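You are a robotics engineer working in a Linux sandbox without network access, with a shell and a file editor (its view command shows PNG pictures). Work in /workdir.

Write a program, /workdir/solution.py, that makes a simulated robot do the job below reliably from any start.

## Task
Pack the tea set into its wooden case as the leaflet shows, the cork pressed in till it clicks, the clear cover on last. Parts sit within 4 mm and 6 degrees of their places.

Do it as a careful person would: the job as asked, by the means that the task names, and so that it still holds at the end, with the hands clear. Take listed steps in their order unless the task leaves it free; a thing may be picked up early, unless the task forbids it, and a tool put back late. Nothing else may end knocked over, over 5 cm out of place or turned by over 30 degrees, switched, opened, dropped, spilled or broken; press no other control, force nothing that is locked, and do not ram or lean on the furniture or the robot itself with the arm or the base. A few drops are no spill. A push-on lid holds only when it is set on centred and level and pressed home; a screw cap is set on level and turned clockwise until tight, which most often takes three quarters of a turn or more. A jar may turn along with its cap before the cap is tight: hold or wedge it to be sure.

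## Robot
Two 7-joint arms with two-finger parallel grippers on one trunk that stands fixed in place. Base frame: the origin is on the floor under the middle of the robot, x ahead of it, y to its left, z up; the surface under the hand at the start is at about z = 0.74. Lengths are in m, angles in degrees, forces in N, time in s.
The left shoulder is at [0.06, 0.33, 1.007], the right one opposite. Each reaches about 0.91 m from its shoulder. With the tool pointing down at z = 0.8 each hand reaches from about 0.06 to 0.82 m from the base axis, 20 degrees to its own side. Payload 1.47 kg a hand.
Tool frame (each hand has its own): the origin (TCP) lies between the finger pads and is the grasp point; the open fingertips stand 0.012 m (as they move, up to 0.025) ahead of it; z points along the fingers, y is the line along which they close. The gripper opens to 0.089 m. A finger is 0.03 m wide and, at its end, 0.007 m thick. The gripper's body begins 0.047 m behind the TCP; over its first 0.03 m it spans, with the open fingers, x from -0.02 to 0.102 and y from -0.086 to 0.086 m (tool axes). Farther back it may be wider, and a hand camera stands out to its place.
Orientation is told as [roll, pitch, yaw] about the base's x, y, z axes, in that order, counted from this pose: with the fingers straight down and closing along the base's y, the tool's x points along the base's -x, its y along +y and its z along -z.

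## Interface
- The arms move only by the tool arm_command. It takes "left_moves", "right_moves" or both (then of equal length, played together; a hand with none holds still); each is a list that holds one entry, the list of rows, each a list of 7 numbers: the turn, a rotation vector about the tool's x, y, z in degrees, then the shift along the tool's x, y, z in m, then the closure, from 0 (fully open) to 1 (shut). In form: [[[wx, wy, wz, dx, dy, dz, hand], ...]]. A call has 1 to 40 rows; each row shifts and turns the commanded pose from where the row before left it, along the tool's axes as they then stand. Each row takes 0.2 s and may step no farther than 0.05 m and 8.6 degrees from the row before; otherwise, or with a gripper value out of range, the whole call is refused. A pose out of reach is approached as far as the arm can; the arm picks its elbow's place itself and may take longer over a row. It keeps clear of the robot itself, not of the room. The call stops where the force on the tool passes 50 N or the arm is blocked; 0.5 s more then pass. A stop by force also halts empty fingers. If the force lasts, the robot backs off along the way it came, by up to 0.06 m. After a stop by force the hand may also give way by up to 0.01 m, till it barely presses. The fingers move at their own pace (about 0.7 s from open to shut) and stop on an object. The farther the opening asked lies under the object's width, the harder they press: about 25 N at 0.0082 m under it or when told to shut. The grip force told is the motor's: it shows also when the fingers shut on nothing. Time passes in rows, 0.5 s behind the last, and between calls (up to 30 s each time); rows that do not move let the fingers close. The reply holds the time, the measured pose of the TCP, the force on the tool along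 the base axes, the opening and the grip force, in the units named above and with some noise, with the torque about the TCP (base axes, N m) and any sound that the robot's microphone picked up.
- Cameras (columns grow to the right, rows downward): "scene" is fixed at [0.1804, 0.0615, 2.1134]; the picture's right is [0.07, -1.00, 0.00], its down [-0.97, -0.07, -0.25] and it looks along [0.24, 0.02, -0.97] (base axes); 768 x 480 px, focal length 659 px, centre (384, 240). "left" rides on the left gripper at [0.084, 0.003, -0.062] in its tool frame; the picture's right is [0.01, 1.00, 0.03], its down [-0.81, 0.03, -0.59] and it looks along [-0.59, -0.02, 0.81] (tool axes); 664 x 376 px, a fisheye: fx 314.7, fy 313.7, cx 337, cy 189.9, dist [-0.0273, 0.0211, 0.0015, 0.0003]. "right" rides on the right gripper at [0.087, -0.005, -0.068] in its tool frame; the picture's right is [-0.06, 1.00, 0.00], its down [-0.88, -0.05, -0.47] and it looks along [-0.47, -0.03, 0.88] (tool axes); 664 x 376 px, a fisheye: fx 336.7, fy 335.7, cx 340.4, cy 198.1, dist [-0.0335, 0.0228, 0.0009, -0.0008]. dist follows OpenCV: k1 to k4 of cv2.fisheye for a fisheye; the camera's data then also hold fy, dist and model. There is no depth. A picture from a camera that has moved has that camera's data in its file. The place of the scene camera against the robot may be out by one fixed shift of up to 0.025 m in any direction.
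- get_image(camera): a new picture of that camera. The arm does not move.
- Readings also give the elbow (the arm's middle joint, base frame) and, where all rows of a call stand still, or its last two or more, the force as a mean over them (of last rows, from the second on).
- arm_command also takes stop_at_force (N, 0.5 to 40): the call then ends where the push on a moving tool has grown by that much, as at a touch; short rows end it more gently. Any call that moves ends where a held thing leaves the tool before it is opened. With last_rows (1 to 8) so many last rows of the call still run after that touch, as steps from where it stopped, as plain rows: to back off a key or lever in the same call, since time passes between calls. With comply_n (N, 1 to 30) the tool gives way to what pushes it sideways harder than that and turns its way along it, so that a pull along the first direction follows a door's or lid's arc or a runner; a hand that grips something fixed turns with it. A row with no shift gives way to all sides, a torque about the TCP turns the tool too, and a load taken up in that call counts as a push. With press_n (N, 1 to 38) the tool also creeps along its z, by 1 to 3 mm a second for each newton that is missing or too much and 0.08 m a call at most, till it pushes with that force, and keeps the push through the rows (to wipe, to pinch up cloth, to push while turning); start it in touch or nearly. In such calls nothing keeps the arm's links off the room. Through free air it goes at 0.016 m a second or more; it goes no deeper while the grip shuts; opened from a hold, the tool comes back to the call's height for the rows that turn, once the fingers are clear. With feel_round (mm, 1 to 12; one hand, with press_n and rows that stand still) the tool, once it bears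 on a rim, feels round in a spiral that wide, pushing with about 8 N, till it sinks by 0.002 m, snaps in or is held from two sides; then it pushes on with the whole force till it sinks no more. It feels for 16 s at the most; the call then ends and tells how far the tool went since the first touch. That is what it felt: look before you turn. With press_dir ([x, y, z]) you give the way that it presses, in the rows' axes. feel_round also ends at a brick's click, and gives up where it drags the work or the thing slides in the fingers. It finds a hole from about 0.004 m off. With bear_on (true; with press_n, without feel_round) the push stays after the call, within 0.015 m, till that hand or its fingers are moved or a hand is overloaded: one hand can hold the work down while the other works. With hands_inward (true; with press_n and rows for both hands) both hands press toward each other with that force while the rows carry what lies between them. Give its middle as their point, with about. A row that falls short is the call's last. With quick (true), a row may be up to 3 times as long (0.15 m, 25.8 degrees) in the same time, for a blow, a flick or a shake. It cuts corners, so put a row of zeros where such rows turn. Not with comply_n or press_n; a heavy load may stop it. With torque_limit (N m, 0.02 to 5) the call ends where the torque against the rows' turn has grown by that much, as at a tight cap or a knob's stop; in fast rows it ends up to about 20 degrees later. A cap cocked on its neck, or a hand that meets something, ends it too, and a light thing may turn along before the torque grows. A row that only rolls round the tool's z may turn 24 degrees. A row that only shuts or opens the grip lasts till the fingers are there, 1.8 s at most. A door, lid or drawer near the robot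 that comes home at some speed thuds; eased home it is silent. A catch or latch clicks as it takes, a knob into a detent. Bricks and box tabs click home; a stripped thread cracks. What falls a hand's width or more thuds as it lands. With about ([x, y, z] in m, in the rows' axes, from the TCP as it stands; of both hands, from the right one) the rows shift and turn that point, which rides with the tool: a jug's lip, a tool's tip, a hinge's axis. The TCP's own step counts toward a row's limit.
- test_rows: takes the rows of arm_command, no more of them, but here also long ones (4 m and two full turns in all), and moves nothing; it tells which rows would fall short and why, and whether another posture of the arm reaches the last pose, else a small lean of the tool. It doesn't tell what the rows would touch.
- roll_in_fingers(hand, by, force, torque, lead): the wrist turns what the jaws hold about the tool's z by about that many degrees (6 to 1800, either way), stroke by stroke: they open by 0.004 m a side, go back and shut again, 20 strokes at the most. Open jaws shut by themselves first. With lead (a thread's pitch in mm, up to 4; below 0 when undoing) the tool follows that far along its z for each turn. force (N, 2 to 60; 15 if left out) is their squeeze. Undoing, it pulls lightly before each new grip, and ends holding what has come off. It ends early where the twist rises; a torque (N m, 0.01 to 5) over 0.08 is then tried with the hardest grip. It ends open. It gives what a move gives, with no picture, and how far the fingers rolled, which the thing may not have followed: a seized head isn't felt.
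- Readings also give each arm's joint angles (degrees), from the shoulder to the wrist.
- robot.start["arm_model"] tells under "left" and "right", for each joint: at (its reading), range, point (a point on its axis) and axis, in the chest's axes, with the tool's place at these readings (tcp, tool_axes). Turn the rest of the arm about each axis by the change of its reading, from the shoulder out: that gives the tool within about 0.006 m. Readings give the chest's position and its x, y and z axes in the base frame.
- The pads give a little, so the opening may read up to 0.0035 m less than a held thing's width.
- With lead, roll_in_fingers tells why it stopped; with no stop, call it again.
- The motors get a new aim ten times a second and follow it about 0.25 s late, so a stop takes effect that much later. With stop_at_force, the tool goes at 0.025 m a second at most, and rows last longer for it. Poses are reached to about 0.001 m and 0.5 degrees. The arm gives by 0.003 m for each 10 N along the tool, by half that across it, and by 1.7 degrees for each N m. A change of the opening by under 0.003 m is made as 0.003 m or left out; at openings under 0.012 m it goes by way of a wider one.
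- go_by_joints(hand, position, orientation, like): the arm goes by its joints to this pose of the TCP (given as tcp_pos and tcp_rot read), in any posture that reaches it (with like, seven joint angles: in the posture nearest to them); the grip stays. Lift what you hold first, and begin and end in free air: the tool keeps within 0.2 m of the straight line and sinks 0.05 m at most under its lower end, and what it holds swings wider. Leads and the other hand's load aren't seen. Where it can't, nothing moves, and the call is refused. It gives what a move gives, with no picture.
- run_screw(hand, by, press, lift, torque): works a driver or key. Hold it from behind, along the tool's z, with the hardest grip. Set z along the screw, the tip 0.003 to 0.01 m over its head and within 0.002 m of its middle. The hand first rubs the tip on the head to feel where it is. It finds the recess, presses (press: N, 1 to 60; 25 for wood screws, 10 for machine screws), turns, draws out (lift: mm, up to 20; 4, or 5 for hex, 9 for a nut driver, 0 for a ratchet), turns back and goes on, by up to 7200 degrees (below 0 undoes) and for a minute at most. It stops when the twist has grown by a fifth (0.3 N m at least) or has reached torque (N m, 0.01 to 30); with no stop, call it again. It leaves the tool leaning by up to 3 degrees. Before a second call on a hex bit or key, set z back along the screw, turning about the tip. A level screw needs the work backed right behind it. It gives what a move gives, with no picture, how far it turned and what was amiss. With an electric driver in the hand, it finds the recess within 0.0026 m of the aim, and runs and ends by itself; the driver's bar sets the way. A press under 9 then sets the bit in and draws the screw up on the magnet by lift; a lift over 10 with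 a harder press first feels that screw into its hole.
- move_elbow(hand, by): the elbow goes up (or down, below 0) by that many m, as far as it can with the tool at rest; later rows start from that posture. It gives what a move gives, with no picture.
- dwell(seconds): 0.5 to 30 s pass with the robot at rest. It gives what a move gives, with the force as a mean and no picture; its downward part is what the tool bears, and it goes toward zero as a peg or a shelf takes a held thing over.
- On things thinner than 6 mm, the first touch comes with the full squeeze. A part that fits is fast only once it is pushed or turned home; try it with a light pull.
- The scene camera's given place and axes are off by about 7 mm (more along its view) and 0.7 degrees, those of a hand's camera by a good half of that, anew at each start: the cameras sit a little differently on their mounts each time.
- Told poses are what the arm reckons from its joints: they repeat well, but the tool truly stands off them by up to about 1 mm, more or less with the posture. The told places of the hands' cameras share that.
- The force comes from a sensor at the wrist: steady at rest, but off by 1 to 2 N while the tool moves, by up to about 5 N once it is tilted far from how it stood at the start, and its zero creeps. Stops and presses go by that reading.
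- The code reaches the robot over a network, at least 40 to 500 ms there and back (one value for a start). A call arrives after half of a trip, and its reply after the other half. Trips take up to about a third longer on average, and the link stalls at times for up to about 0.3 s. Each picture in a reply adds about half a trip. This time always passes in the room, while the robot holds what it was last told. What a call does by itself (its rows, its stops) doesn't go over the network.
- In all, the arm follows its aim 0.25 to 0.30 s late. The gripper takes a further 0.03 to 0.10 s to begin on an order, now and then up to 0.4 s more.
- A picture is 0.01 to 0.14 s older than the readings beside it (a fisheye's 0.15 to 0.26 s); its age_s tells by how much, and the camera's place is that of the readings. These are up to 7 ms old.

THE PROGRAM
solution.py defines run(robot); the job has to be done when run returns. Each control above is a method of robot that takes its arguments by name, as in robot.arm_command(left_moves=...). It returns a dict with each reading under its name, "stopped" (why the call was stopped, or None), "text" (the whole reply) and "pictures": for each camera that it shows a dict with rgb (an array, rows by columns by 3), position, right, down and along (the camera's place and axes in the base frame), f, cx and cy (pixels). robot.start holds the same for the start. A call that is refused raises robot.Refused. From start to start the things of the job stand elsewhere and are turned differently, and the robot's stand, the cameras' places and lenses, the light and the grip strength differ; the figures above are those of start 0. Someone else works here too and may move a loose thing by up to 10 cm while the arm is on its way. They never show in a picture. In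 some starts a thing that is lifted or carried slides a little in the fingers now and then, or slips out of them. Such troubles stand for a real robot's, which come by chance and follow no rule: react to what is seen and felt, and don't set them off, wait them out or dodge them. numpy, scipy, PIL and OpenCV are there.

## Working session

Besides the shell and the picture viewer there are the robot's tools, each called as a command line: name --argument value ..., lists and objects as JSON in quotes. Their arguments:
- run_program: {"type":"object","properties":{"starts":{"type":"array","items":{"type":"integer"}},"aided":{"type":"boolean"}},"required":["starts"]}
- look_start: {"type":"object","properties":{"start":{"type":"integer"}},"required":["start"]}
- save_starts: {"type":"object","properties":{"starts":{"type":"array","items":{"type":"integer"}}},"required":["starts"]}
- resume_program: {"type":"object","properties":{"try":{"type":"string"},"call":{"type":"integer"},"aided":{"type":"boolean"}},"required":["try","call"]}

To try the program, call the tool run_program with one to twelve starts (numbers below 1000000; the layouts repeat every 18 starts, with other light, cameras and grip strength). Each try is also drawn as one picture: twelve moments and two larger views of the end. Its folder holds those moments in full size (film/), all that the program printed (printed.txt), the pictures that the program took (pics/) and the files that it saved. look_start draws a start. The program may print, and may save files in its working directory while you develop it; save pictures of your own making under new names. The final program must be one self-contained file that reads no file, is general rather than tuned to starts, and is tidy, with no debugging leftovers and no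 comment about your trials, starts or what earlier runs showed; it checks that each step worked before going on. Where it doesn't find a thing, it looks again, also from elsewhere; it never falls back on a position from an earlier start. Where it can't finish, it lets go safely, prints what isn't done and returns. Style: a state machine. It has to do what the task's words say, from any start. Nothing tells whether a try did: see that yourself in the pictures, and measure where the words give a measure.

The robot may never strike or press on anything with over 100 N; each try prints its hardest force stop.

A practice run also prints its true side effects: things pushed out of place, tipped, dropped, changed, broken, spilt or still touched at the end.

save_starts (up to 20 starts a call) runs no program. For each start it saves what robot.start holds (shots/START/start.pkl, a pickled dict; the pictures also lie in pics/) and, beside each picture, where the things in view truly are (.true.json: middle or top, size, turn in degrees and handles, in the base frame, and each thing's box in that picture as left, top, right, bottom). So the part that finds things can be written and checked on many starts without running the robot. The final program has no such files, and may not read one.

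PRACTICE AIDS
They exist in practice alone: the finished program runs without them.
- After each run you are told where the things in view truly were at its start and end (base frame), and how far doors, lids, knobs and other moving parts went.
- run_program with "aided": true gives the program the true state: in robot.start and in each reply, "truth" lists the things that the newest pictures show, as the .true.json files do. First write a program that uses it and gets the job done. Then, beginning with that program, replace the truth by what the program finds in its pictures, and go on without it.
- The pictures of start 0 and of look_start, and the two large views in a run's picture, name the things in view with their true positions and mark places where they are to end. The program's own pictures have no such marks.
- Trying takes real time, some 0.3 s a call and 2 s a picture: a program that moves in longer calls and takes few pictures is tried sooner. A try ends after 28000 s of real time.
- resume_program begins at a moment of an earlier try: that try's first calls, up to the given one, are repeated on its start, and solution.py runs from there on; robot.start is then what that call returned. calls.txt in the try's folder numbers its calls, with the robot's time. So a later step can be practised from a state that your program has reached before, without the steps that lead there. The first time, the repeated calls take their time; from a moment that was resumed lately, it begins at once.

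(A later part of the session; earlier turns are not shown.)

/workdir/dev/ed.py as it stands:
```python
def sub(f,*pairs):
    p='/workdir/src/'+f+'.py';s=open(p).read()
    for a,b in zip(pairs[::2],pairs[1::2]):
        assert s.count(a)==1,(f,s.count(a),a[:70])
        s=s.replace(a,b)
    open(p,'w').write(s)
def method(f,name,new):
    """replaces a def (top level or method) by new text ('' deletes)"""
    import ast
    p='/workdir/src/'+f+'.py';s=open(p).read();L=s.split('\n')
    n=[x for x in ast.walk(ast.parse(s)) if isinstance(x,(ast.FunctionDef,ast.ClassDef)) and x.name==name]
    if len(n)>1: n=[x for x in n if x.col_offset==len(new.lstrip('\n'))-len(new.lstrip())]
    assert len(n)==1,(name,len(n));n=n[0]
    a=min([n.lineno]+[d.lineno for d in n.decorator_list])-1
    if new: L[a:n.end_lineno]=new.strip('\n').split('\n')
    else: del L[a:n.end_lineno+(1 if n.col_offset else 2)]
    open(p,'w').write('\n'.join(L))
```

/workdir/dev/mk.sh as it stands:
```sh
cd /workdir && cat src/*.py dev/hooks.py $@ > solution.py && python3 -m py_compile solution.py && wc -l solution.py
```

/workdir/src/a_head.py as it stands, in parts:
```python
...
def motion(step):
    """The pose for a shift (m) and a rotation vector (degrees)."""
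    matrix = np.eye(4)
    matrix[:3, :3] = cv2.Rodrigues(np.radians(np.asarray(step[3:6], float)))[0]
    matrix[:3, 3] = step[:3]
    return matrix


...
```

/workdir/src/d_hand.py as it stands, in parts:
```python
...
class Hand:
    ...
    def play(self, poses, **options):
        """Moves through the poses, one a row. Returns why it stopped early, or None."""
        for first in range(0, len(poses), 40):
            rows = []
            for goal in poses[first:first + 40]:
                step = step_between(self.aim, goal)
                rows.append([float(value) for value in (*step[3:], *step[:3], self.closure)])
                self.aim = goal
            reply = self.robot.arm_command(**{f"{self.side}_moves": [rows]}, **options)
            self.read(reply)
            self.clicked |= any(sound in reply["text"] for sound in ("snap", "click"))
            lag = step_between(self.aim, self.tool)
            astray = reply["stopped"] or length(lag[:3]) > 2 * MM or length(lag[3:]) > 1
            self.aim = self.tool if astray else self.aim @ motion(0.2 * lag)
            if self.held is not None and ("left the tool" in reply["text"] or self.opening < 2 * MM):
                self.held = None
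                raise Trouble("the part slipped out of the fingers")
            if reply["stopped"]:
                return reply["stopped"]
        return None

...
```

```bash
cd /workdir/dev; cat > e1.py <<'E'
from ed import *
sub('d_hand',"self.aim @ motion(0.2 * lag)","self.aim @ motion((0.5 if options else 0.2) * lag)")
E
python3 e1.py; sh mk.sh; cd ..; cat src/g_plan.py
```

```text
1926 solution.py
# ---------------------------------------------------------------- choosing a grasp

MEETING_POINT = (0.42, 0.0, 1.0)    # where one hand holds a part out to the other


@dataclass
class Grasp:
    hand: Hand
    hold: np.ndarray        # the tool's pose in the part's frame
    held: np.ndarray        # the part's pose in the tool frame, where the tool may lean to be in reach
    width: float            # of the part between the pads
    opening: float          # for taking it
    cost: float
    spin: float = 0.0       # the turn of the part on its place, one under which it looks the same
    spot: np.ndarray = None  # where the part is brought, if not to its seat
    then: "Grasp" = None    # how the other hand takes the part over

    @property
    def loose(self):
        """The opening for letting go."""
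        return max(self.width + 6 * MM, 13 * MM)


def solids_near(things, position, reach=0.2):
    near = [thing for thing in things if length((thing.position - position)[:2]) < reach + thing.kind.radius * thing.mm]
    table = [table_solid(thing) for thing in things if thing.kind is CASE]
    return [solid for thing in near for solid in thing.solids()] + table


def as_gripped(tool, place, hold):
    """A thing's pose in the tool frame once the pads have squared it up between them."""
    relative = inverse(tool) @ place @ hold
    pitch = np.degrees(np.arctan2(relative[0, 2], relative[2, 2]))
    return pose(relative[:3, 3] * (1, 0, 1), pitch=pitch) @ inverse(hold)


def strain(hand, tool, opening, solids):
    """The cost of a pose, for little room round the gripper and for an awkward arm."""
    room = clearance(transform(tool, hand_points(opening)), solids) / MM
    roll, distance = abs(hand.roll_for(tool)), hand.bearing(tool[:3, 3])[1]
    most = 166 - max(0, tilt_of(tool @ FINGERS_DOWN) - 20) / 4
    if roll > most or room < -1:
        return np.inf
    return 12 * np.exp(-room / 1.5) + np.exp(-room / 10) + (roll / most) ** 12 + 2 * (distance / 0.72) ** 8


def packing_grips(thing):
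    """The grips with which a thing can be packed, as (the fingertips' place in its frame, width, cost)."""
    kind = thing.kind
    for (offset, fingertips, cost), turn in product(kind.grips, range(0, 360, kind.grip_turn)):
        yield pose(yaw=turn) @ pose((-offset * thing.mm, 0, fingertips * thing.mm)), kind.width * thing.mm, cost


def lifting_grips(thing):
    """The grips from above on a thing that has fallen over: a divider by its edges, others across their axis."""
    height, width = np.array(thing.kind.waist) * thing.mm
    x, y, z = thing.pose[:3, 2]
    if thing.kind in DIVIDERS:
        for offset, side, turn in product((21, -21, 48, -48), (90, -90), (0, 180)):
            yield pose((offset * thing.mm, 0, height), roll=side) @ pose(yaw=turn), width, abs(offset) / 20
    else:
        for turn, (over, cost) in product(range(0, 360, 180 if z > -0.98 else 45), ((-4, 0), (4, 4), (10, 8))):
            place = pose(transform(thing.pose, height * UP) + over * MM * UP, np.degrees(np.arctan2(y, x)) + turn)
            yield inverse(thing.pose) @ place, width, cost


def takes(hands, thing, grips, others):
    """The grasps that take a thing by one of the grips, cheapest first."""
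    solids, grasps = solids_near(others, thing.position), []
    plays = ((8, 0),) if thing.kind in DIVIDERS else ((12, 0), (6, 2))
    for hand, (place, width, cost), (play, extra) in product(hands, grips, plays):
        hold, opening = backed(place @ FINGERS_DOWN, fingertip(width)), width + play * MM
        tool, lean = hand.eased(thing.pose @ hold)
        askew = abs(step_between(thing.pose @ hold, tool)[3])
        if lean <= 20 and askew <= 6:
            cost += extra + strain(hand, tool, opening, solids) + 0.3 * lean + askew
            grasps.append(Grasp(hand, hold, as_gripped(tool, thing.pose, hold), width, opening, cost))
    return sorted((grasp for grasp in grasps if np.isfinite(grasp.cost)), key=lambda grasp: grasp.cost)


def plan_grasp(hands, thing, goal, others, limit=np.inf):
    """The cheapest grasp with which one hand takes the thing and sets it at the goal, if any."""
    solids, best = solids_near(others, goal[:3, 3]), None
    for grasp in takes(hands, thing, packing_grips(thing), others):
        hand = grasp.hand
        if grasp.cost >= limit:
            break
        for spin in range(0, 360, thing.kind.period):
            tool = goal @ pose(yaw=spin) @ inverse(grasp.held)
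            if min(hand.slack(tool) + hand.slack(raised(tool, thing.kind.hover))) >= 0:
                swing = abs(hand.roll_for(tool) - hand.roll_for(thing.pose @ grasp.hold))
                total = grasp.cost + strain(hand, tool, grasp.loose, solids) + swing / 300
                if total < limit:
                    best, limit = replace(grasp, spin=spin, cost=total), total
    return best


def gripper(tool, opening):
    """A hand as a thing that blocks the view and the way of the other."""
    return Thing(Kind("gripper", [], both_fingers(FINGER + [KNUCKLE], opening) + [CAMERA_BODY]), tool, 1.0)


def plan_handover(hands, thing, goal, others):
    """The cheapest grasp that lifts a fallen thing and holds it out to the other hand, if any.

    Where they meet, both hands lean by the same angle, each to its own side.
    """
    best, limit = None, np.inf
    for grasp, yaw in product(takes(hands, thing, lifting_grips(thing), others)[:8], (0, 25, -25)):
        giver, takers = grasp.hand, [hand for hand in hands if hand is not grasp.hand]
        x, y, _ = grasp.hold[:3, :3] @ (0.01, 0, -1)
        offered = (pose(MEETING_POINT, yaw + 90 * np.sign(giver.shoulder[1]), -tilt_of(grasp.hold @ FINGERS_DOWN) / 2)
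                   @ pose(yaw=-np.degrees(np.arctan2(y, x))))
        tool = offered @ grasp.hold
        cost = grasp.cost + strain(giver, tool, grasp.opening, []) + abs(giver.roll_for(tool)) / 60 + abs(yaw) / 50
        then = cost < limit and plan_grasp(takers, replace(thing, pose=offered), goal,
                                           others + [gripper(tool, grasp.opening)], limit - cost)
        if then:
            best, limit = replace(grasp, spot=offered, then=then), cost + then.cost
    return best


def lookout(hand, worker, part, others):
    """A pose from which the hand's camera sees the face of the part that the worker holds."""
    solids = solids_near(others, part.position, 0.35)
    hull = [faces(transform(worker.tool, hand_points(worker.opening)))]
    inward = -np.sign(hand.shoulder[1])
    ways = []
    for apart, past in product(range(55, 170, 5), (0, 20, -20)):
        direction = worker.bearing(part.position)[0] + inward * apart
        position = transform(pose(part.position, direction), (-0.22, 0, 0.11))
        tool = pose(position, direction + past, -22) @ FINGERS_DOWN
        body = transform(tool, hand_points(FULL_OPENING))
        if (min(hand.slack(tool)) > 0.01 and abs(hand.roll_for(tool)) < 158
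                and clearance(body, solids) > 0.025 and clearance(body, hull) > 0.05):
            unseen = hidden((tool @ hand.mount)[:3, 3], part.points(part.kind.skin) - 0.03 * UP, solids).mean()
            edge_on = np.cos(np.radians(direction - yaw_of(part.pose))) ** 4
            swing = abs(hand.roll_for(tool) - hand.roll)
            ways.append((unseen + 2 * edge_on + (45 / apart) ** 4 + abs(past) / 200 + swing / 1500, tool))
    if not ways:
        raise Trouble("the other hand finds no place to watch from")
    return min(ways, key=lambda way: way[0])[1]
```

run_program --starts '[38,42,43,44,45,46,47,48,49,50]' --aided true

```text
start 38: the program ran to its end; ended at 553 s after 330 calls; force stops 0; side effects: none; picture: runs/025_start38/film.png
truly, at the start (base frame, m): long divider middle [0.49, 0.572, 0.754], turned -60.0 degrees; short divider middle [0.436, 0.538, 0.754], turned -61.0 degrees; short divider middle [0.473, 0.558, 0.754], turned 119.0 degrees; small blue cup middle [0.452, 0.412, 0.754], turned -131.0 degrees; small blue cup middle [0.297, 0.283, 0.754], turned 105.0 degrees; small blue cup middle [0.365, 0.027, 0.754], turned -161.0 degrees; white brewing mug middle [0.306, 0.423, 0.756], turned 23.0 degrees; steel infuser middle [0.387, -0.148, 0.754], turned -170.0 degrees; white mug lid middle [0.411, -0.059, 0.749], turned -41.0 degrees; small red caddy middle [0.343, 0.59, 0.758], turned -49.0 degrees; tea frog middle [0.33, 0.156, 0.76], turned -20.0 degrees; clear cover middle [0.582, -0.132, 0.787], turned 89.0 degrees; cork stopper middle [0.659, 0.2, 0.745], turned 120.0 degrees; tea set case middle [0.483, 0.238, 0.749], turned -52.0 degrees
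truly, at the end (base frame, m): long divider middle [0.485, 0.238, 0.756], turned -51.0 degrees; short divider middle [0.504, 0.213, 0.756], turned -141.0 degrees; short divider middle [0.466, 0.262, 0.756], turned 40.0 degrees; small blue cup middle [0.422, 0.265, 0.763], turned -152.0 degrees; small blue cup middle [0.46, 0.218, 0.763], turned 99.0 degrees; small blue cup middle [0.5, 0.171, 0.763], turned -136.0 degrees; white brewing mug middle [0.47, 0.306, 0.765], turned 3.0 degrees; steel infuser middle [0.47, 0.306, 0.777], turned -116.0 degrees; white mug lid middle [0.469, 0.307, 0.804], turned -2.0 degrees; small red caddy middle [0.551, 0.211, 0.767], turned -100.0 degrees; tea frog middle [0.51, 0.256, 0.769], turned -52.0 degrees; clear cover middle [0.486, 0.238, 0.796], turned 129.0 degrees; cork stopper middle [0.551, 0.211, 0.793], turned 129.0 degrees; green mailer left front ear middle [0.398, -0.512, 0.737], turned to -0.0 degrees (shut 90.0, open 0.0); green mailer left wall top middle [0.475, -0.452, 0.737], turned to -0.0 degrees (shut 90.0, open 0.0); green mailer left inner wall middle [0.471, -0.416, 0.737], turned to -0.0 degrees (shut 90.0, open 0.0)
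truly, parts that move: green mailer left front ear turns from 90 (shut) to 0 (open) degrees: -0 at the start, -0 to -0 on the way, -0 at the end; green mailer left wall top turns from 90 (shut) to 0 (open) degrees: -0 at the start, -0 to -0 on the way, -0 at the end; green mailer left inner wall turns from 90 (shut) to 0 (open) degrees: -0 at the start, -0 to -0 on the way, -0 at the end; green mailer left outer wall turns from 90 (shut) to 0 (open) degrees: -0 at the start, -0 to -0 on the way, -0 at the end
The tea set is packed.

start 42: the program ran to its end; ended at 660 s after 385 calls; force stops 0; side effects: none; picture: runs/025_start42/film.png
truly, at the start (base frame, m): long divider middle [0.746, 0.252, 0.758], turned -86.0 degrees; short divider middle [0.677, 0.273, 0.758], turned 92.0 degrees; short divider middle [0.724, 0.274, 0.758], turned 93.0 degrees; small blue cup middle [0.409, -0.243, 0.758], turned 113.0 degrees; small blue cup middle [0.394, 0.17, 0.758], turned 17.0 degrees; small blue cup middle [0.56, 0.269, 0.758], turned 21.0 degrees; white brewing mug middle [0.703, 0.112, 0.761], turned -95.0 degrees; steel infuser middle [0.453, 0.289, 0.758], turned -36.0 degrees; white mug lid middle [0.358, -0.038, 0.753], turned 95.0 degrees; small red caddy middle [0.494, 0.399, 0.763], turned -30.0 degrees; tea frog middle [0.371, 0.089, 0.765], turned -166.0 degrees; clear cover middle [0.566, -0.225, 0.795], turned 75.0 degrees; cork stopper middle [0.462, -0.156, 0.748], turned 87.0 degrees; tea set case middle [0.557, 0.035, 0.753], turned -102.0 degrees; leaflet middle [0.878, -0.004, 0.869], turned -102.0 degrees
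truly, at the end (base frame, m): long divider middle [0.558, 0.038, 0.761], turned 79.0 degrees; short divider middle [0.551, 0.003, 0.761], turned -11.0 degrees; short divider middle [0.564, 0.071, 0.761], turned -11.0 degrees; small blue cup middle [0.512, -0.025, 0.768], turned 117.0 degrees; small blue cup middle [0.524, 0.044, 0.768], turned 7.0 degrees; small blue cup middle [0.537, 0.113, 0.768], turned 10.0 degrees; white brewing mug middle [0.605, 0.099, 0.77], turned -105.0 degrees; steel infuser middle [0.605, 0.1, 0.783], turned -47.0 degrees; white mug lid middle [0.604, 0.1, 0.813], turned 129.0 degrees; small red caddy middle [0.579, -0.039, 0.772], turned -71.0 degrees; tea frog middle [0.592, 0.031, 0.774], turned -102.0 degrees; clear cover middle [0.558, 0.038, 0.805], turned 79.0 degrees; cork stopper middle [0.579, -0.039, 0.801], turned 76.0 degrees; green mailer left inner wall middle [0.339, -0.579, 0.738], turned to -0.0 degrees (shut 90.0, open 0.0); green mailer left wall top middle [0.332, -0.614, 0.738], turned to -0.0 degrees (shut 90.0, open 0.0); green mailer left outer wall middle [0.324, -0.65, 0.738], turned to -0.0 degrees (shut 90.0, open 0.0)
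truly, parts that move: green mailer left inner wall turns from 90 (shut) to 0 (open) degrees: -0 at the start, -0 to -0 on the way, -0 at the end; green mailer left wall top turns from 90 (shut) to 0 (open) degrees: -0 at the start, -0 to -0 on the way, -0 at the end; green mailer left outer wall turns from 90 (shut) to 0 (open) degrees: -0 at the start, -0 to -0 on the way, -0 at the end; green mailer left back ear turns from 90 (shut) to 0 (open) degrees: 0 at the start, 0 to 0 on the way, 0 at the end
Setback in locate: the cover is not where it was.
The tea set is packed.

start 43: the program ran to its end; ended at 726 s after 376 calls; force stops 0; side effects: none; picture: runs/025_start43/film.png
truly, at the start (base frame, m): long divider middle [0.44, 0.641, 0.764], turned -65.0 degrees; short divider middle [0.356, 0.601, 0.764], turned 115.0 degrees; short divider middle [0.398, 0.621, 0.764], turned 115.0 degrees; small blue cup middle [0.639, 0.428, 0.765], turned -69.0 degrees; small blue cup middle [0.337, 0.419, 0.765], turned -57.0 degrees; small blue cup middle [0.505, 0.014, 0.765], turned -118.0 degrees; white brewing mug middle [0.533, -0.088, 0.767], turned -135.0 degrees; steel infuser middle [0.433, -0.085, 0.764], turned 82.0 degrees; white mug lid middle [0.282, 0.613, 0.759], turned -141.0 degrees; small red caddy middle [0.465, 0.14, 0.769], turned -117.0 degrees; tea frog middle [0.371, 0.276, 0.771], turned -87.0 degrees; clear cover middle [0.643, 0.104, 0.801], turned -74.0 degrees; cork stopper middle [0.364, 0.116, 0.754], turned 29.0 degrees; divider rest middle [0.398, 0.621, 0.75], turned -65.0 degrees
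truly, at the end (base frame, m): long divider middle [0.512, 0.342, 0.767], turned -72.0 degrees; short divider middle [0.522, 0.309, 0.767], turned 18.0 degrees; short divider middle [0.501, 0.375, 0.767], turned 17.0 degrees; small blue cup middle [0.457, 0.397, 0.774], turned -65.0 degrees; small blue cup middle [0.479, 0.332, 0.774], turned -74.0 degrees; small blue cup middle [0.499, 0.266, 0.774], turned -84.0 degrees; white brewing mug middle [0.524, 0.418, 0.776], turned -87.0 degrees; steel infuser middle [0.524, 0.417, 0.789], turned 144.0 degrees; white mug lid middle [0.523, 0.417, 0.819], turned 177.0 degrees; small red caddy middle [0.565, 0.286, 0.778], turned -103.0 degrees; tea frog middle [0.545, 0.351, 0.78], turned -76.0 degrees; clear cover middle [0.512, 0.341, 0.81], turned -73.0 degrees; cork stopper middle [0.565, 0.286, 0.807], turned 61.0 degrees; divider rest middle [0.398, 0.621, 0.75], turned -65.0 degrees; tea set case middle [0.511, 0.342, 0.759], turned -72.0 degrees; green mailer left front ear middle [0.542, -0.468, 0.745], turned to -0.0 degrees (shut 90.0, open 0.0)
truly, parts that move: green mailer left front ear turns from 90 (shut) to 0 (open) degrees: -0 at the start, -0 to -0 on the way, -0 at the end; green mailer left inner wall turns from 90 (shut) to 0 (open) degrees: -0 at the start, -0 to -0 on the way, -0 at the end; green mailer left wall top turns from 90 (shut) to 0 (open) degrees: -0 at the start, -0 to -0 on the way, -0 at the end
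Setback in pick: the part slipped out of the fingers.
The tea set is packed.

start 44: the program ran to its end; ended at 621 s after 328 calls; force stops 0; side effects: none; picture: runs/025_start44/film.png
truly, at the start (base frame, m): long divider middle [0.516, 0.618, 0.767], turned -77.0 degrees; short divider middle [0.429, 0.598, 0.767], turned 103.0 degrees; short divider middle [0.472, 0.608, 0.767], turned 103.0 degrees; small blue cup middle [0.339, 0.63, 0.768], turned 79.0 degrees; small blue cup middle [0.35, 0.542, 0.768], turned -65.0 degrees; small blue cup middle [0.295, 0.468, 0.768], turned 96.0 degrees; white brewing mug middle [0.362, 0.106, 0.77], turned 74.0 degrees; steel infuser middle [0.288, 0.733, 0.767], turned 84.0 degrees; white mug lid middle [0.445, -0.044, 0.762], turned 26.0 degrees; small red caddy middle [0.4, 0.033, 0.772], turned -49.0 degrees; tea frog middle [0.659, 0.243, 0.774], turned 46.0 degrees; clear cover middle [0.537, 0.137, 0.803], turned -70.0 degrees; cork stopper middle [0.328, 0.317, 0.758], turned 44.0 degrees; tea set case middle [0.455, 0.384, 0.762], turned -73.0 degrees; divider rest middle [0.472, 0.608, 0.754], turned -77.0 degrees; tea brick middle [0.647, -0.196, 0.755], turned 27.0 degrees
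truly, at the end (base frame, m): long divider middle [0.456, 0.386, 0.77], turned -73.0 degrees; short divider middle [0.466, 0.353, 0.77], turned 17.0 degrees; short divider middle [0.447, 0.417, 0.77], turned 17.0 degrees; small blue cup middle [0.404, 0.44, 0.777], turned 51.0 degrees; small blue cup middle [0.444, 0.312, 0.777], turned -108.0 degrees; small blue cup middle [0.423, 0.376, 0.777], turned 67.0 degrees; white brewing mug middle [0.469, 0.458, 0.779], turned 120.0 degrees; steel infuser middle [0.468, 0.457, 0.791], turned 40.0 degrees; white mug lid middle [0.468, 0.456, 0.82], turned 89.0 degrees; small red caddy middle [0.505, 0.332, 0.781], turned -2.0 degrees; tea frog middle [0.487, 0.395, 0.783], turned -72.0 degrees; clear cover middle [0.456, 0.386, 0.812], turned -73.0 degrees; cork stopper middle [0.505, 0.332, 0.808], turned 46.0 degrees; tea set case middle [0.456, 0.385, 0.762], turned -73.0 degrees; green mailer front wall middle [0.495, -0.472, 0.749], turned to 0.0 degrees (shut 90.0, open 0.0); green mailer left front ear middle [0.47, -0.368, 0.749], turned to -0.0 degrees (shut 90.0, open 0.0)
truly, parts that move: green mailer front wall turns from 90 (shut) to 0 (open) degrees: 0 at the start, 0 to 0 on the way, 0 at the end; green mailer left front ear turns from 90 (shut) to 0 (open) degrees: -0 at the start, -0 to -0 on the way, -0 at the end; green mailer left inner wall turns from 90 (shut) to 0 (open) degrees: -0 at the start, -0 to -0 on the way, -0 at the end; green mailer left wall top turns from 90 (shut) to 0 (open) degrees: -0 at the start, -0 to -0 on the way, -0 at the end; green mailer left outer wall turns from 90 (shut) to 0 (open) degrees: -0 at the start, -0 to -0 on the way, -0 at the end
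The tea set is packed.

start 45: the program ran to its end; ended at 707 s after 334 calls; force stops 0; side effects: none; picture: runs/025_start45/film.png
truly, at the start (base frame, m): long divider middle [0.661, 0.37, 0.767], turned -106.0 degrees; short divider middle [0.576, 0.393, 0.767], turned -106.0 degrees; short divider middle [0.618, 0.381, 0.767], turned -106.0 degrees; small blue cup middle [0.371, 0.228, 0.767], turned 96.0 degrees; small blue cup middle [0.393, -0.089, 0.767], turned -69.0 degrees; small blue cup middle [0.379, 0.107, 0.767], turned 62.0 degrees; white brewing mug middle [0.345, -0.266, 0.77], turned -166.0 degrees; steel infuser middle [0.419, 0.478, 0.767], turned 125.0 degrees; white mug lid middle [0.385, 0.013, 0.762], turned -157.0 degrees; small red caddy middle [0.686, 0.029, 0.771], turned -116.0 degrees; tea frog middle [0.518, 0.429, 0.774], turned 130.0 degrees; clear cover middle [0.545, -0.177, 0.802], turned 152.0 degrees; cork stopper middle [0.386, 0.367, 0.758], turned -21.0 degrees; tea set case middle [0.536, 0.126, 0.762], turned -104.0 degrees; divider rest middle [0.618, 0.381, 0.754], turned -106.0 degrees; leaflet middle [0.837, 0.074, 0.88], turned -98.0 degrees
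truly, at the end (base frame, m): long divider middle [0.539, 0.123, 0.77], turned -104.0 degrees; short divider middle [0.53, 0.092, 0.77], turned 166.0 degrees; short divider middle [0.546, 0.155, 0.77], turned 166.0 degrees; small blue cup middle [0.507, 0.131, 0.776], turned 97.0 degrees; small blue cup middle [0.522, 0.194, 0.776], turned -23.0 degrees; small blue cup middle [0.491, 0.068, 0.776], turned 63.0 degrees; white brewing mug middle [0.585, 0.179, 0.778], turned -121.0 degrees; steel infuser middle [0.585, 0.18, 0.791], turned 80.0 degrees; white mug lid middle [0.584, 0.18, 0.819], turned -125.0 degrees; small red caddy middle [0.554, 0.052, 0.78], turned -115.0 degrees; tea frog middle [0.57, 0.116, 0.782], turned -101.0 degrees; clear cover middle [0.537, 0.124, 0.811], turned -104.0 degrees; cork stopper middle [0.554, 0.052, 0.808], turned -50.0 degrees; green mailer left inner wall middle [0.355, -0.5, 0.749], turned to -0.0 degrees (shut 90.0, open 0.0); green mailer left wall top middle [0.349, -0.536, 0.749], turned to -0.0 degrees (shut 90.0, open 0.0); green mailer left front ear middle [0.259, -0.574, 0.749], turned to -0.0 degrees (shut 90.0, open 0.0)
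truly, parts that move: green mailer left inner wall turns from 90 (shut) to 0 (open) degrees: -0 at the start, -0 to -0 on the way, -0 at the end; green mailer left wall top turns from 90 (shut) to 0 (open) degrees: -0 at the start, -0 to -0 on the way, -0 at the end; green mailer left outer wall turns from 90 (shut) to 0 (open) degrees: -0 at the start, -0 to -0 on the way, -0 at the end; green mailer left front ear turns from 90 (shut) to 0 (open) degrees: -0 at the start, -0 to -0 on the way, -0 at the end
The tea set is packed.

start 46: the program ran to its end; ended at 834 s after 365 calls; force stops 0; side effects: none; picture: runs/025_start46/film.png
truly, at the start (base frame, m): long divider middle [0.735, 0.355, 0.769], turned -73.0 degrees; short divider middle [0.642, 0.327, 0.769], turned -73.0 degrees; short divider middle [0.688, 0.341, 0.769], turned 107.0 degrees; small blue cup middle [0.329, -0.233, 0.77], turned -35.0 degrees; small blue cup middle [0.502, 0.318, 0.77], turned 68.0 degrees; small blue cup middle [0.553, 0.488, 0.77], turned 174.0 degrees; white brewing mug middle [0.458, 0.382, 0.772], turned 128.0 degrees; steel infuser middle [0.706, -0.01, 0.769], turned 160.0 degrees; white mug lid middle [0.45, 0.25, 0.764], turned -109.0 degrees; small red caddy middle [0.38, 0.025, 0.775], turned 130.0 degrees; tea frog middle [0.407, 0.121, 0.777], turned -56.0 degrees; clear cover middle [0.538, -0.238, 0.809], turned 83.0 degrees; cork stopper middle [0.386, -0.115, 0.759], turned -155.0 degrees; tea set case middle [0.562, 0.097, 0.764], turned -107.0 degrees
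truly, at the end (base frame, m): long divider middle [0.565, 0.097, 0.772], turned -107.0 degrees; short divider middle [0.554, 0.062, 0.772], turned 163.0 degrees; short divider middle [0.575, 0.131, 0.772], turned -17.0 degrees; small blue cup middle [0.55, 0.177, 0.78], turned 8.0 degrees; small blue cup middle [0.529, 0.108, 0.78], turned 50.0 degrees; small blue cup middle [0.508, 0.038, 0.78], turned 127.0 degrees; white brewing mug middle [0.621, 0.155, 0.782], turned 95.0 degrees; steel infuser middle [0.619, 0.155, 0.796], turned 174.0 degrees; white mug lid middle [0.619, 0.155, 0.827], turned -110.0 degrees; small red caddy middle [0.577, 0.016, 0.784], turned 143.0 degrees; tea frog middle [0.599, 0.086, 0.787], turned -108.0 degrees; clear cover middle [0.564, 0.097, 0.818], turned 73.0 degrees; cork stopper middle [0.577, 0.016, 0.815], turned -158.0 degrees; green mailer left inner wall middle [0.348, -0.513, 0.749], turned to -0.0 degrees (shut 90.0, open 0.0); green mailer left wall top middle [0.34, -0.548, 0.749], turned to -0.0 degrees (shut 90.0, open 0.0); green mailer left outer wall middle [0.332, -0.584, 0.749], turned to -0.0 degrees (shut 90.0, open 0.0)
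truly, parts that move: green mailer left inner wall turns from 90 (shut) to 0 (open) degrees: -0 at the start, -0 to -0 on the way, -0 at the end; green mailer left wall top turns from 90 (shut) to 0 (open) degrees: -0 at the start, -0 to -0 on the way, -0 at the end; green mailer left outer wall turns from 90 (shut) to 0 (open) degrees: -0 at the start, -0 to -0 on the way, -0 at the end; green mailer left back ear turns from 90 (shut) to 0 (open) degrees: 0 at the start, 0 to 0 on the way, 0 at the end
Setback in carry: the part slipped out of the fingers.
The tea set is packed.

start 47: the program ran to its end; ended at 570 s after 327 calls; force stops 0; side effects: none; picture: runs/025_start47/film.png
truly, at the start (base frame, m): long divider middle [0.514, 0.51, 0.765], turned -94.0 degrees; short divider middle [0.449, 0.515, 0.765], turned -100.0 degrees; short divider middle [0.492, 0.508, 0.765], turned 80.0 degrees; small blue cup middle [0.352, 0.385, 0.766], turned 168.0 degrees; small blue cup middle [0.329, 0.539, 0.766], turned 174.0 degrees; small blue cup middle [0.322, -0.035, 0.766], turned -44.0 degrees; white brewing mug middle [0.307, 0.111, 0.768], turned -161.0 degrees; steel infuser middle [0.305, 0.208, 0.765], turned 117.0 degrees; white mug lid middle [0.323, -0.124, 0.761], turned -77.0 degrees; small red caddy middle [0.293, 0.348, 0.77], turned 71.0 degrees; tea frog middle [0.238, 0.612, 0.772], turned -1.0 degrees; clear cover middle [0.539, -0.026, 0.801], turned 80.0 degrees; cork stopper middle [0.399, -0.117, 0.757], turned 109.0 degrees; divider rest middle [0.492, 0.508, 0.753], turned -100.0 degrees; tea set case middle [0.475, 0.236, 0.761], turned -74.0 degrees; leaflet middle [0.759, 0.226, 0.879], turned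 -73.0 degrees
truly, at the end (base frame, m): long divider middle [0.476, 0.236, 0.768], turned -74.0 degrees; short divider middle [0.485, 0.204, 0.768], turned -165.0 degrees; short divider middle [0.467, 0.267, 0.768], turned 15.0 degrees; small blue cup middle [0.443, 0.227, 0.775], turned 138.0 degrees; small blue cup middle [0.462, 0.164, 0.775], turned 114.0 degrees; small blue cup middle [0.426, 0.291, 0.775], turned 6.0 degrees; white brewing mug middle [0.489, 0.307, 0.777], turned -115.0 degrees; steel infuser middle [0.489, 0.308, 0.79], turned 148.0 degrees; white mug lid middle [0.488, 0.308, 0.818], turned -16.0 degrees; small red caddy middle [0.527, 0.181, 0.779], turned 57.0 degrees; tea frog middle [0.508, 0.244, 0.781], turned -76.0 degrees; clear cover middle [0.476, 0.235, 0.81], turned 106.0 degrees; cork stopper middle [0.527, 0.181, 0.807], turned 139.0 degrees; green mailer left front ear middle [0.416, -0.511, 0.747], turned to -0.0 degrees (shut 90.0, open 0.0); divider rest middle [0.492, 0.508, 0.753], turned -100.0 degrees; green mailer left wall top middle [0.491, -0.448, 0.747], turned to -0.0 degrees (shut 90.0, open 0.0)
truly, parts that move: green mailer left front ear turns from 90 (shut) to 0 (open) degrees: -0 at the start, -0 to -0 on the way, -0 at the end; green mailer left wall top turns from 90 (shut) to 0 (open) degrees: -0 at the start, -0 to -0 on the way, -0 at the end; green mailer left inner wall turns from 90 (shut) to 0 (open) degrees: -0 at the start, -0 to -0 on the way, -0 at the end
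The tea set is packed.

start 48: the program ran to its end; ended at 585 s after 339 calls; force stops 0; side effects: none; picture: runs/025_start48/film.png
truly, at the start (base frame, m): long divider middle [0.742, 0.477, 0.766], turned -89.0 degrees; short divider middle [0.642, 0.479, 0.767], turned 90.0 degrees; short divider middle [0.685, 0.479, 0.767], turned 90.0 degrees; small blue cup middle [0.416, 0.231, 0.767], turned -131.0 degrees; small blue cup middle [0.511, 0.01, 0.767], turned 68.0 degrees; small blue cup middle [0.441, 0.051, 0.767], turned 98.0 degrees; white brewing mug middle [0.73, 0.244, 0.769], turned -71.0 degrees; steel infuser middle [0.507, 0.491, 0.767], turned 10.0 degrees; white mug lid middle [0.421, -0.084, 0.762], turned 133.0 degrees; small red caddy middle [0.519, -0.123, 0.771], turned -70.0 degrees; tea frog middle [0.439, 0.549, 0.773], turned 152.0 degrees; clear cover middle [0.676, -0.04, 0.802], turned -99.0 degrees; cork stopper middle [0.435, 0.412, 0.758], turned -48.0 degrees; divider rest middle [0.685, 0.479, 0.754], turned -90.0 degrees; tea set case middle [0.586, 0.223, 0.762], turned -76.0 degrees
truly, at the end (base frame, m): long divider middle [0.586, 0.22, 0.769], turned -76.0 degrees; short divider middle [0.594, 0.189, 0.769], turned 14.0 degrees; short divider middle [0.578, 0.252, 0.769], turned 14.0 degrees; small blue cup middle [0.554, 0.212, 0.776], turned -132.0 degrees; small blue cup middle [0.539, 0.276, 0.776], turned 97.0 degrees; small blue cup middle [0.569, 0.15, 0.776], turned 113.0 degrees; white brewing mug middle [0.602, 0.291, 0.778], turned -73.0 degrees; steel infuser middle [0.602, 0.291, 0.79], turned -21.0 degrees; white mug lid middle [0.602, 0.292, 0.818], turned 177.0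 degrees; small red caddy middle [0.631, 0.167, 0.78], turned -41.0 degrees; tea frog middle [0.617, 0.23, 0.782], turned -71.0 degrees; clear cover middle [0.587, 0.22, 0.81], turned -76.0 degrees; cork stopper middle [0.631, 0.167, 0.807], turned -80.0 degrees; green mailer left front ear middle [0.494, -0.516, 0.749], turned to -0.0 degrees (shut 90.0, open 0.0); green mailer front wall middle [0.504, -0.623, 0.749], turned to 0.0 degrees (shut 90.0, open 0.0); green mailer left wall top middle [0.571, -0.456, 0.749], turned to -0.0 degrees (shut 90.0, open 0.0)
truly, parts that move: green mailer left front ear turns from 90 (shut) to 0 (open) degrees: -0 at the start, -0 to -0 on the way, -0 at the end; green mailer front wall turns from 90 (shut) to 0 (open) degrees: 0 at the start, 0 to 0 on the way, 0 at the end; green mailer left wall top turns from 90 (shut) to 0 (open) degrees: -0 at the start, -0 to -0 on the way, -0 at the end; green mailer left inner wall turns from 90 (shut) to 0 (open) degrees: -0 at the start, -0 to -0 on the way, -0 at the end
The tea set is packed.

start 49: the program ran to its end; ended at 633 s after 375 calls; force stops 0; side effects: none; picture: runs/025_start49/film.png
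truly, at the start (base frame, m): long divider middle [0.663, 0.427, 0.756], turned -96.0 degrees; short divider middle [0.593, 0.437, 0.756], turned 85.0 degrees; short divider middle [0.617, 0.447, 0.756], turned 83.0 degrees; small blue cup middle [0.486, 0.585, 0.757], turned 20.0 degrees; small blue cup middle [0.331, 0.026, 0.757], turned -6.0 degrees; small blue cup middle [0.353, 0.27, 0.757], turned 150.0 degrees; white brewing mug middle [0.328, 0.605, 0.759], turned 163.0 degrees; steel infuser middle [0.315, -0.077, 0.756], turned -120.0 degrees; white mug lid middle [0.36, 0.454, 0.751], turned -171.0 degrees; small red caddy middle [0.333, 0.208, 0.761], turned -113.0 degrees; tea frog middle [0.436, 0.385, 0.763], turned 33.0 degrees; clear cover middle [0.475, -0.062, 0.791], turned -8.0 degrees; cork stopper middle [0.621, 0.199, 0.747], turned 79.0 degrees; tea set case middle [0.487, 0.225, 0.752], turned -117.0 degrees; divider rest middle [0.637, 0.433, 0.743], turned -95.0 degrees
truly, at the end (base frame, m): long divider middle [0.487, 0.225, 0.759], turned -117.0 degrees; short divider middle [0.472, 0.196, 0.759], turned -27.0 degrees; short divider middle [0.502, 0.253, 0.759], turned 153.0 degrees; small blue cup middle [0.429, 0.181, 0.765], turned -33.0 degrees; small blue cup middle [0.488, 0.297, 0.765], turned 101.0 degrees; small blue cup middle [0.458, 0.24, 0.765], turned 153.0 degrees; white brewing mug middle [0.545, 0.268, 0.767], turned 104.0 degrees; steel infuser middle [0.545, 0.267, 0.78], turned -57.0 degrees; white mug lid middle [0.543, 0.267, 0.808], turned 162.0 degrees; small red caddy middle [0.486, 0.153, 0.769], turned -110.0 degrees; tea frog middle [0.517, 0.211, 0.771], turned -118.0 degrees; clear cover middle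 [0.488, 0.225, 0.8], turned 63.0 degrees; cork stopper middle [0.486, 0.153, 0.797], turned 67.0 degrees; green mailer left front ear middle [0.268, -0.489, 0.738], turned to -0.0 degrees (shut 90.0, open 0.0); green mailer left outer wall middle [0.352, -0.481, 0.738], turned to -0.0 degrees (shut 90.0, open 0.0); green mailer left wall top middle [0.355, -0.445, 0.738], turned to -0.0 degrees (shut 90.0, open 0.0)
truly, parts that move: green mailer left front ear turns from 90 (shut) to 0 (open) degrees: -0 at the start, -0 to -0 on the way, -0 at the end; green mailer left outer wall turns from 90 (shut) to 0 (open) degrees: -0 at the start, -0 to -0 on the way, -0 at the end; green mailer left wall top turns from 90 (shut) to 0 (open) degrees: -0 at the start, -0 to -0 on the way, -0 at the end; green mailer left inner wall turns from 90 (shut) to 0 (open) degrees: -0 at the start, -0 to -0 on the way, -0 at the end; green mailer left back ear turns from 90 (shut) to 0 (open) degrees: 0 at the start, 0 to 0 on the way, 0 at the end; green mailer right inner wall turns from 90 (shut) to 0 (open) degrees: -0 at the start, -0 to -0 on the way, -0 at the end; green mailer front wall turns from 90 (shut) to 0 (open) degrees: 0 at the start, 0 to 0 on the way, 0 at the end
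Setback in carry: the part slipped out of the fingers.
The tea set is packed.

start 50: the program ran to its end; ended at 641 s after 360 calls; force stops 0; side effects: none; picture: runs/025_start50/film.png
truly, at the start (base frame, m): long divider middle [0.774, 0.252, 0.76], turned -99.0 degrees; short divider middle [0.687, 0.269, 0.76], turned 80.0 degrees; short divider middle [0.72, 0.275, 0.76], turned 80.0 degrees; small blue cup middle [0.431, 0.5, 0.761], turned 41.0 degrees; small blue cup middle [0.48, 0.287, 0.761], turned 150.0 degrees; small blue cup middle [0.46, -0.112, 0.761], turned -124.0 degrees; white brewing mug middle [0.414, -0.262, 0.763], turned -105.0 degrees; steel infuser middle [0.427, 0.221, 0.76], turned -76.0 degrees; white mug lid middle [0.579, 0.293, 0.755], turned 23.0 degrees; small red caddy middle [0.352, -0.103, 0.764], turned 118.0 degrees; tea frog middle [0.305, -0.264, 0.766], turned -61.0 degrees; clear cover middle [0.615, -0.182, 0.794], turned 101.0 degrees; cork stopper middle [0.51, 0.424, 0.751], turned 154.0 degrees; tea set case middle [0.563, 0.085, 0.755], turned -41.0 degrees
truly, at the end (base frame, m): long divider middle [0.561, 0.083, 0.763], turned -42.0 degrees; short divider middle [0.585, 0.062, 0.763], turned 48.0 degrees; short divider middle [0.538, 0.104, 0.763], turned 48.0 degrees; small blue cup middle [0.542, 0.061, 0.769], turned -16.0 degrees; small blue cup middle [0.588, 0.018, 0.769], turned 123.0 degrees; small blue cup middle [0.493, 0.103, 0.769], turned -105.0 degrees; white brewing mug middle [0.535, 0.149, 0.771], turned -68.0 degrees; steel infuser middle [0.535, 0.15, 0.783], turned -87.0 degrees; white mug lid middle [0.534, 0.15, 0.811], turned 10.0 degrees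; small red caddy middle [0.628, 0.065, 0.773], turned 151.0 degrees; tea frog middle [0.583, 0.107, 0.775], turned -43.0 degrees; clear cover middle [0.563, 0.084, 0.803], turned 138.0 degrees; cork stopper middle [0.628, 0.065, 0.8], turned 113.0 degrees; green mailer left inner wall middle [0.385, -0.544, 0.742], turned to -0.0 degrees (shut 90.0, open 0.0); green mailer left wall top middle [0.38, -0.58, 0.742], turned to -0.0 degrees (shut 90.0, open 0.0); green mailer left front ear middle [0.292, -0.621, 0.742], turned to -0.0 degrees (shut 90.0, open 0.0)
truly, parts that move: green mailer left inner wall turns from 90 (shut) to 0 (open) degrees: -0 at the start, -0 to -0 on the way, -0 at the end; green mailer left wall top turns from 90 (shut) to 0 (open) degrees: -0 at the start, -0 to -0 on the way, -0 at the end; green mailer left front ear turns from 90 (shut) to 0 (open) degrees: -0 at the start, -0 to -0 on the way, -0 at the end; green mailer left outer wall turns from 90 (shut) to 0 (open) degrees: -0 at the start, -0 to -0 on the way, -0 at the end
The tea set is packed.
```

```bash
cd /workdir/dev; cp -r ../src src_025; cat fin.py; python3 fin.py 025; python3 hk.py 025 T | cut -c1-420; python3 lg.py 025 'TROUBLE|BLOCK|MISFIT|UNDONE|LOST|SEARCH|FALLEN|stopover|STOP' | cut -c1-130
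```

```text
"""python3 dev/fin.py RUNGLOB : last true poses against the seats (aided runs)"""
from L import *
for d in sorted(glob.glob('/workdir/runs/'+sys.argv[1]+'*')):
    if not os.path.exists(d+'/log.pkl'): continue
    s,log=pickle.load(open(d+'/log.pkl','rb'));mm=true_scale(int(d.split('start')[-1]));T={}
    for e in log:
        new={}
        for a in e.get('truth') or []: new.setdefault(a['name'],[]).append(a)
        for k,v in new.items():
            if len(v)>=len(T.get(k,[])): T[k]=v
    c=T['tea set case'][0];C=pose((*c['centre'][:2],c['foot_top_z'][0]),c['yaw']);o=[]
    for st in leaflet_steps():
        E=[(transform(inverse(C),a['centre'])*1000-(np.array(st.seat)+(0,0,st.kind.height/2))*mm,a) for k,v in T.items() if NAMES.get(k) is st.kind for a in v]
        e,a=min(E,key=lambda x:length(x[0]))
        o.append('%s %.0f,%.0f,%.0f'%(st.kind.name[:3],*e)+('/t%d'%a['tilt'] if a['tilt']>1 else '')+('/y%d'%wrapped(a['yaw']-c['yaw']) if st.kind is FROG else '')+('!!' if length(e[:2])>3.3 else ''))
    print(d.split('start')[-1],' '.join(o).replace('-0','0'))
38 lon 0,0,0 sho 0,-1,0 sho 0,0,0 cad 0,3,1!! fro 2,0,1/y-1 mug 0,0,1 cor 0,3,-1!! inf 0,0,1 lid -2,0,1 cup 0,-1,1 cup -1,1,1 cup 1,-1,1 cov 1,1,1
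42 lon -1,0,1 sho 0,0,1 sho 0,-1,1 cad 1,0,0 fro -1,0,0/y-1 mug 0,0,0 cor 1,0,-2 inf -1,-1,0 lid -1,-2,0 cup 0,0,1 cup 0,1,1 cup -1,0,1 cov -1,0,1
43 lon 0,1,1 sho 0,0,1 sho 0,1,1 cad 1,0,1 fro 2,1,0/y-4 mug 1,1,1 cor 1,0,-1 inf 2,1,1 lid 1,0,0 cup 0,1,1 cup 0,0,1 cup 0,0,1 cov 1,1,0
44 lon -1,0,1 sho 1,0,1 sho 0,1,1 cad -1,-2,1 fro 0,0,1/y1 mug 0,1,1 cor -1,-2,-2 inf 1,0,1 lid 2,-1,1 cup -1,-1,1 cup 0,0,1 cup -2,-1,1 cov -1,0,1
45 lon 0,1,1 sho 0,0,1 sho 0,0,1 cad 0,0,0 fro -1,0,0/y3 mug -1,0,0 cor 0,0,-1 inf -2,-1,1 lid -1,-2,1 cup 0,0,1 cup 0,0,1 cup 0,0,1 cov -1,-1,1
46 lon 0,1,1 sho 0,1,1 sho 1,1,1 cad 1,0,1 fro 0,0,1/y-1 mug 0,1,1 cor 1,0,-1 inf 1,-1,1 lid 1,-1,0 cup 0,0,2 cup 0,0,2 cup 0,-1,2 cov 0,0,1
47 lon 0,0,0 sho 1,0,0 sho 0,0,0 cad 2,1,0 fro 1,0,0/y-2 mug 0,-1,0 cor 2,1,-1 inf 0,0,1 lid -1,-1,1 cup 0,-2,1 cup 0,-1,1 cup -1,0,1 cov 1,0,1
48 lon 0,0,0 sho 0,0,0 sho -1,0,0 cad -2,-1,1 fro -2,0,0/y5 mug -1,1,1 cor -2,-1,-1 inf -1,1,1 lid -2,1,0 cup 0,-1,1 cup -1,-1,1 cup -1,0,1 cov 0,1,1
49 lon 0,0,0 sho 0,0,0/t2 sho 1,1,0 cad 0,-1,0 fro -1,1,-1/y-1 mug 0,0,0 cor 0,-1,-1 inf 1,0,1 lid 2,-1,0 cup 0,0,0 cup 1,1,0 cup 0,1,0 cov 0,1,0
50 lon -1,-1,1 sho 0,0,1 sho 0,0,1 cad -2,-1,0 fro 0,0,0/y-1 mug -1,-1,0 cor -2,-1,-1 inf -2,0,0 lid -2,-1,1 cup 0,2,1 cup 0,1,1 cup -1,0,1 cov 0,1,1
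25:38 sh ...T.. ok shift (0.7, 1.8, 0.4) (-1.2 z-0.1 p0.0) (0.6 z-1.8 p-1.0)
25:38 sh ...T.. ok shift (0.2, -1.0, 0.4) (-0.2 z0.3 p-0.3) (1.2 z-1.4 p-1.4)
25:42 lo .T B20 shift (-0.3, -0.6, -0.1) 
25:42 lo .T B21 shift (0.2, 0.3, 0.2) 
25:42 lo .T B21 shift (0.0, 0.2, 0.0) 
25:42 lo .T B20 shift (0.1, 0.3, 0.2) 
25:42 lo .T B21 shift (0.7, -0.3, -0.1) 
25:42 lo ...T.. ok shift (-2.3, -0.6, 0.3) (-0.3 z0.8 p-0.1) (0.2 z-1.2 p-0.9)
25:42 sh ..T. ok shift (0.4, 1.0, 0.2) (-1.3 z0.0 p-0.2) (-0.4 z0.1 p0.3)
25:42 sh ..T. ok shift (-0.5, 1.7, -0.1) (-0.1 z-0.4 p-0.2) (0.2 z0.3 p0.2)
25:43 lo .T B23 shift (-0.1, -0.1, -0.1) 
25:46 sh ...TT. ok shift (0.4, 0.8, 0.1) (-0.5 z-0.2 p-0.3) (1.7 z-4.0 p-2.2)
25:48 lo .T B20 shift (0.5, -0.8, 0.0) 
25:50 lo .T B20 shift (-0.2, -0.6, -0.1) 
25:50 sh .T B20 shift (0.3, -0.2, -0.1) 
25:50 sh .T B20 shift (0.7, -0.8, -0.1) 
25:50 sh ...T.T.. ok shift (0.0, -2.2, -0.4) (0.3 z0.7 p0.1) (0.2 z-1.9 p-0.7)
[(('lo', '....', 'o'), 9), (('lo', '...T..', 'o'), 1), (('lo', '.T', 'B'), 8), (('sh', '....', 'o'), 14), (('sh', '...T..', 'o'), 2), (('sh', '...T.T..', 'o'), 1), (('sh', '...TT.', 'o'), 1), (('sh', '..T.', 'o'), 2), (('sh', '.T', 'B'), 2)]
lo shift when clean [0.  0.5 1.  1.4 2.2]
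sh shift when clean [0.5  1.   1.25 1.75 2.2 ]
== 025_start38
== 025_start42
65 BLOCKED 20.4 long divider 
73 BLOCKED 20.9 long divider 
81 BLOCKED 20.9 long divider 
89 BLOCKED 20.4 long divider 
97 BLOCKED 21.3 long divider 
358 LOST 0.07 19 4.0 cover 
358 TROUBLE locate the cover is not where it was cover 
366 SEARCH 1 cover 
== 025_start43
63 BLOCKED 22.8 long divider 
295 MISFIT 0.6338823553113934 cup 
344 STOP 5 (left hand): the held thing left the tool; the commanded pose is now the pick  
344 TROUBLE pick the part slipped out of the fingers cover 
352 FALLEN True 0.86 cover 
== 025_start44
== 025_start45
== 025_start46
331 STOP 4 (right hand): the held thing left the tool; the commanded pose is now the carry  
331 TROUBLE carry the part slipped out of the fingers cover 
339 FALLEN True 0.91 cover 
== 025_start47
== 025_start48
64 BLOCKED 20.2 long divider 
== 025_start49
161 MISFIT 0.8393852964006688 frog 
298 MISFIT 0.8155237591698984 cup 
307 STOP 4 (left hand): the held thing left the tool; the commanded pose is now the carry  
307 TROUBLE carry the part slipped out of the fingers cup 
315 FALLEN True 0.8 cup 
== 025_start50
64 BLOCKED 20.5 long divider 
98 BLOCKED 19.6 short divider 
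106 BLOCKED 19.9 short divider 
```

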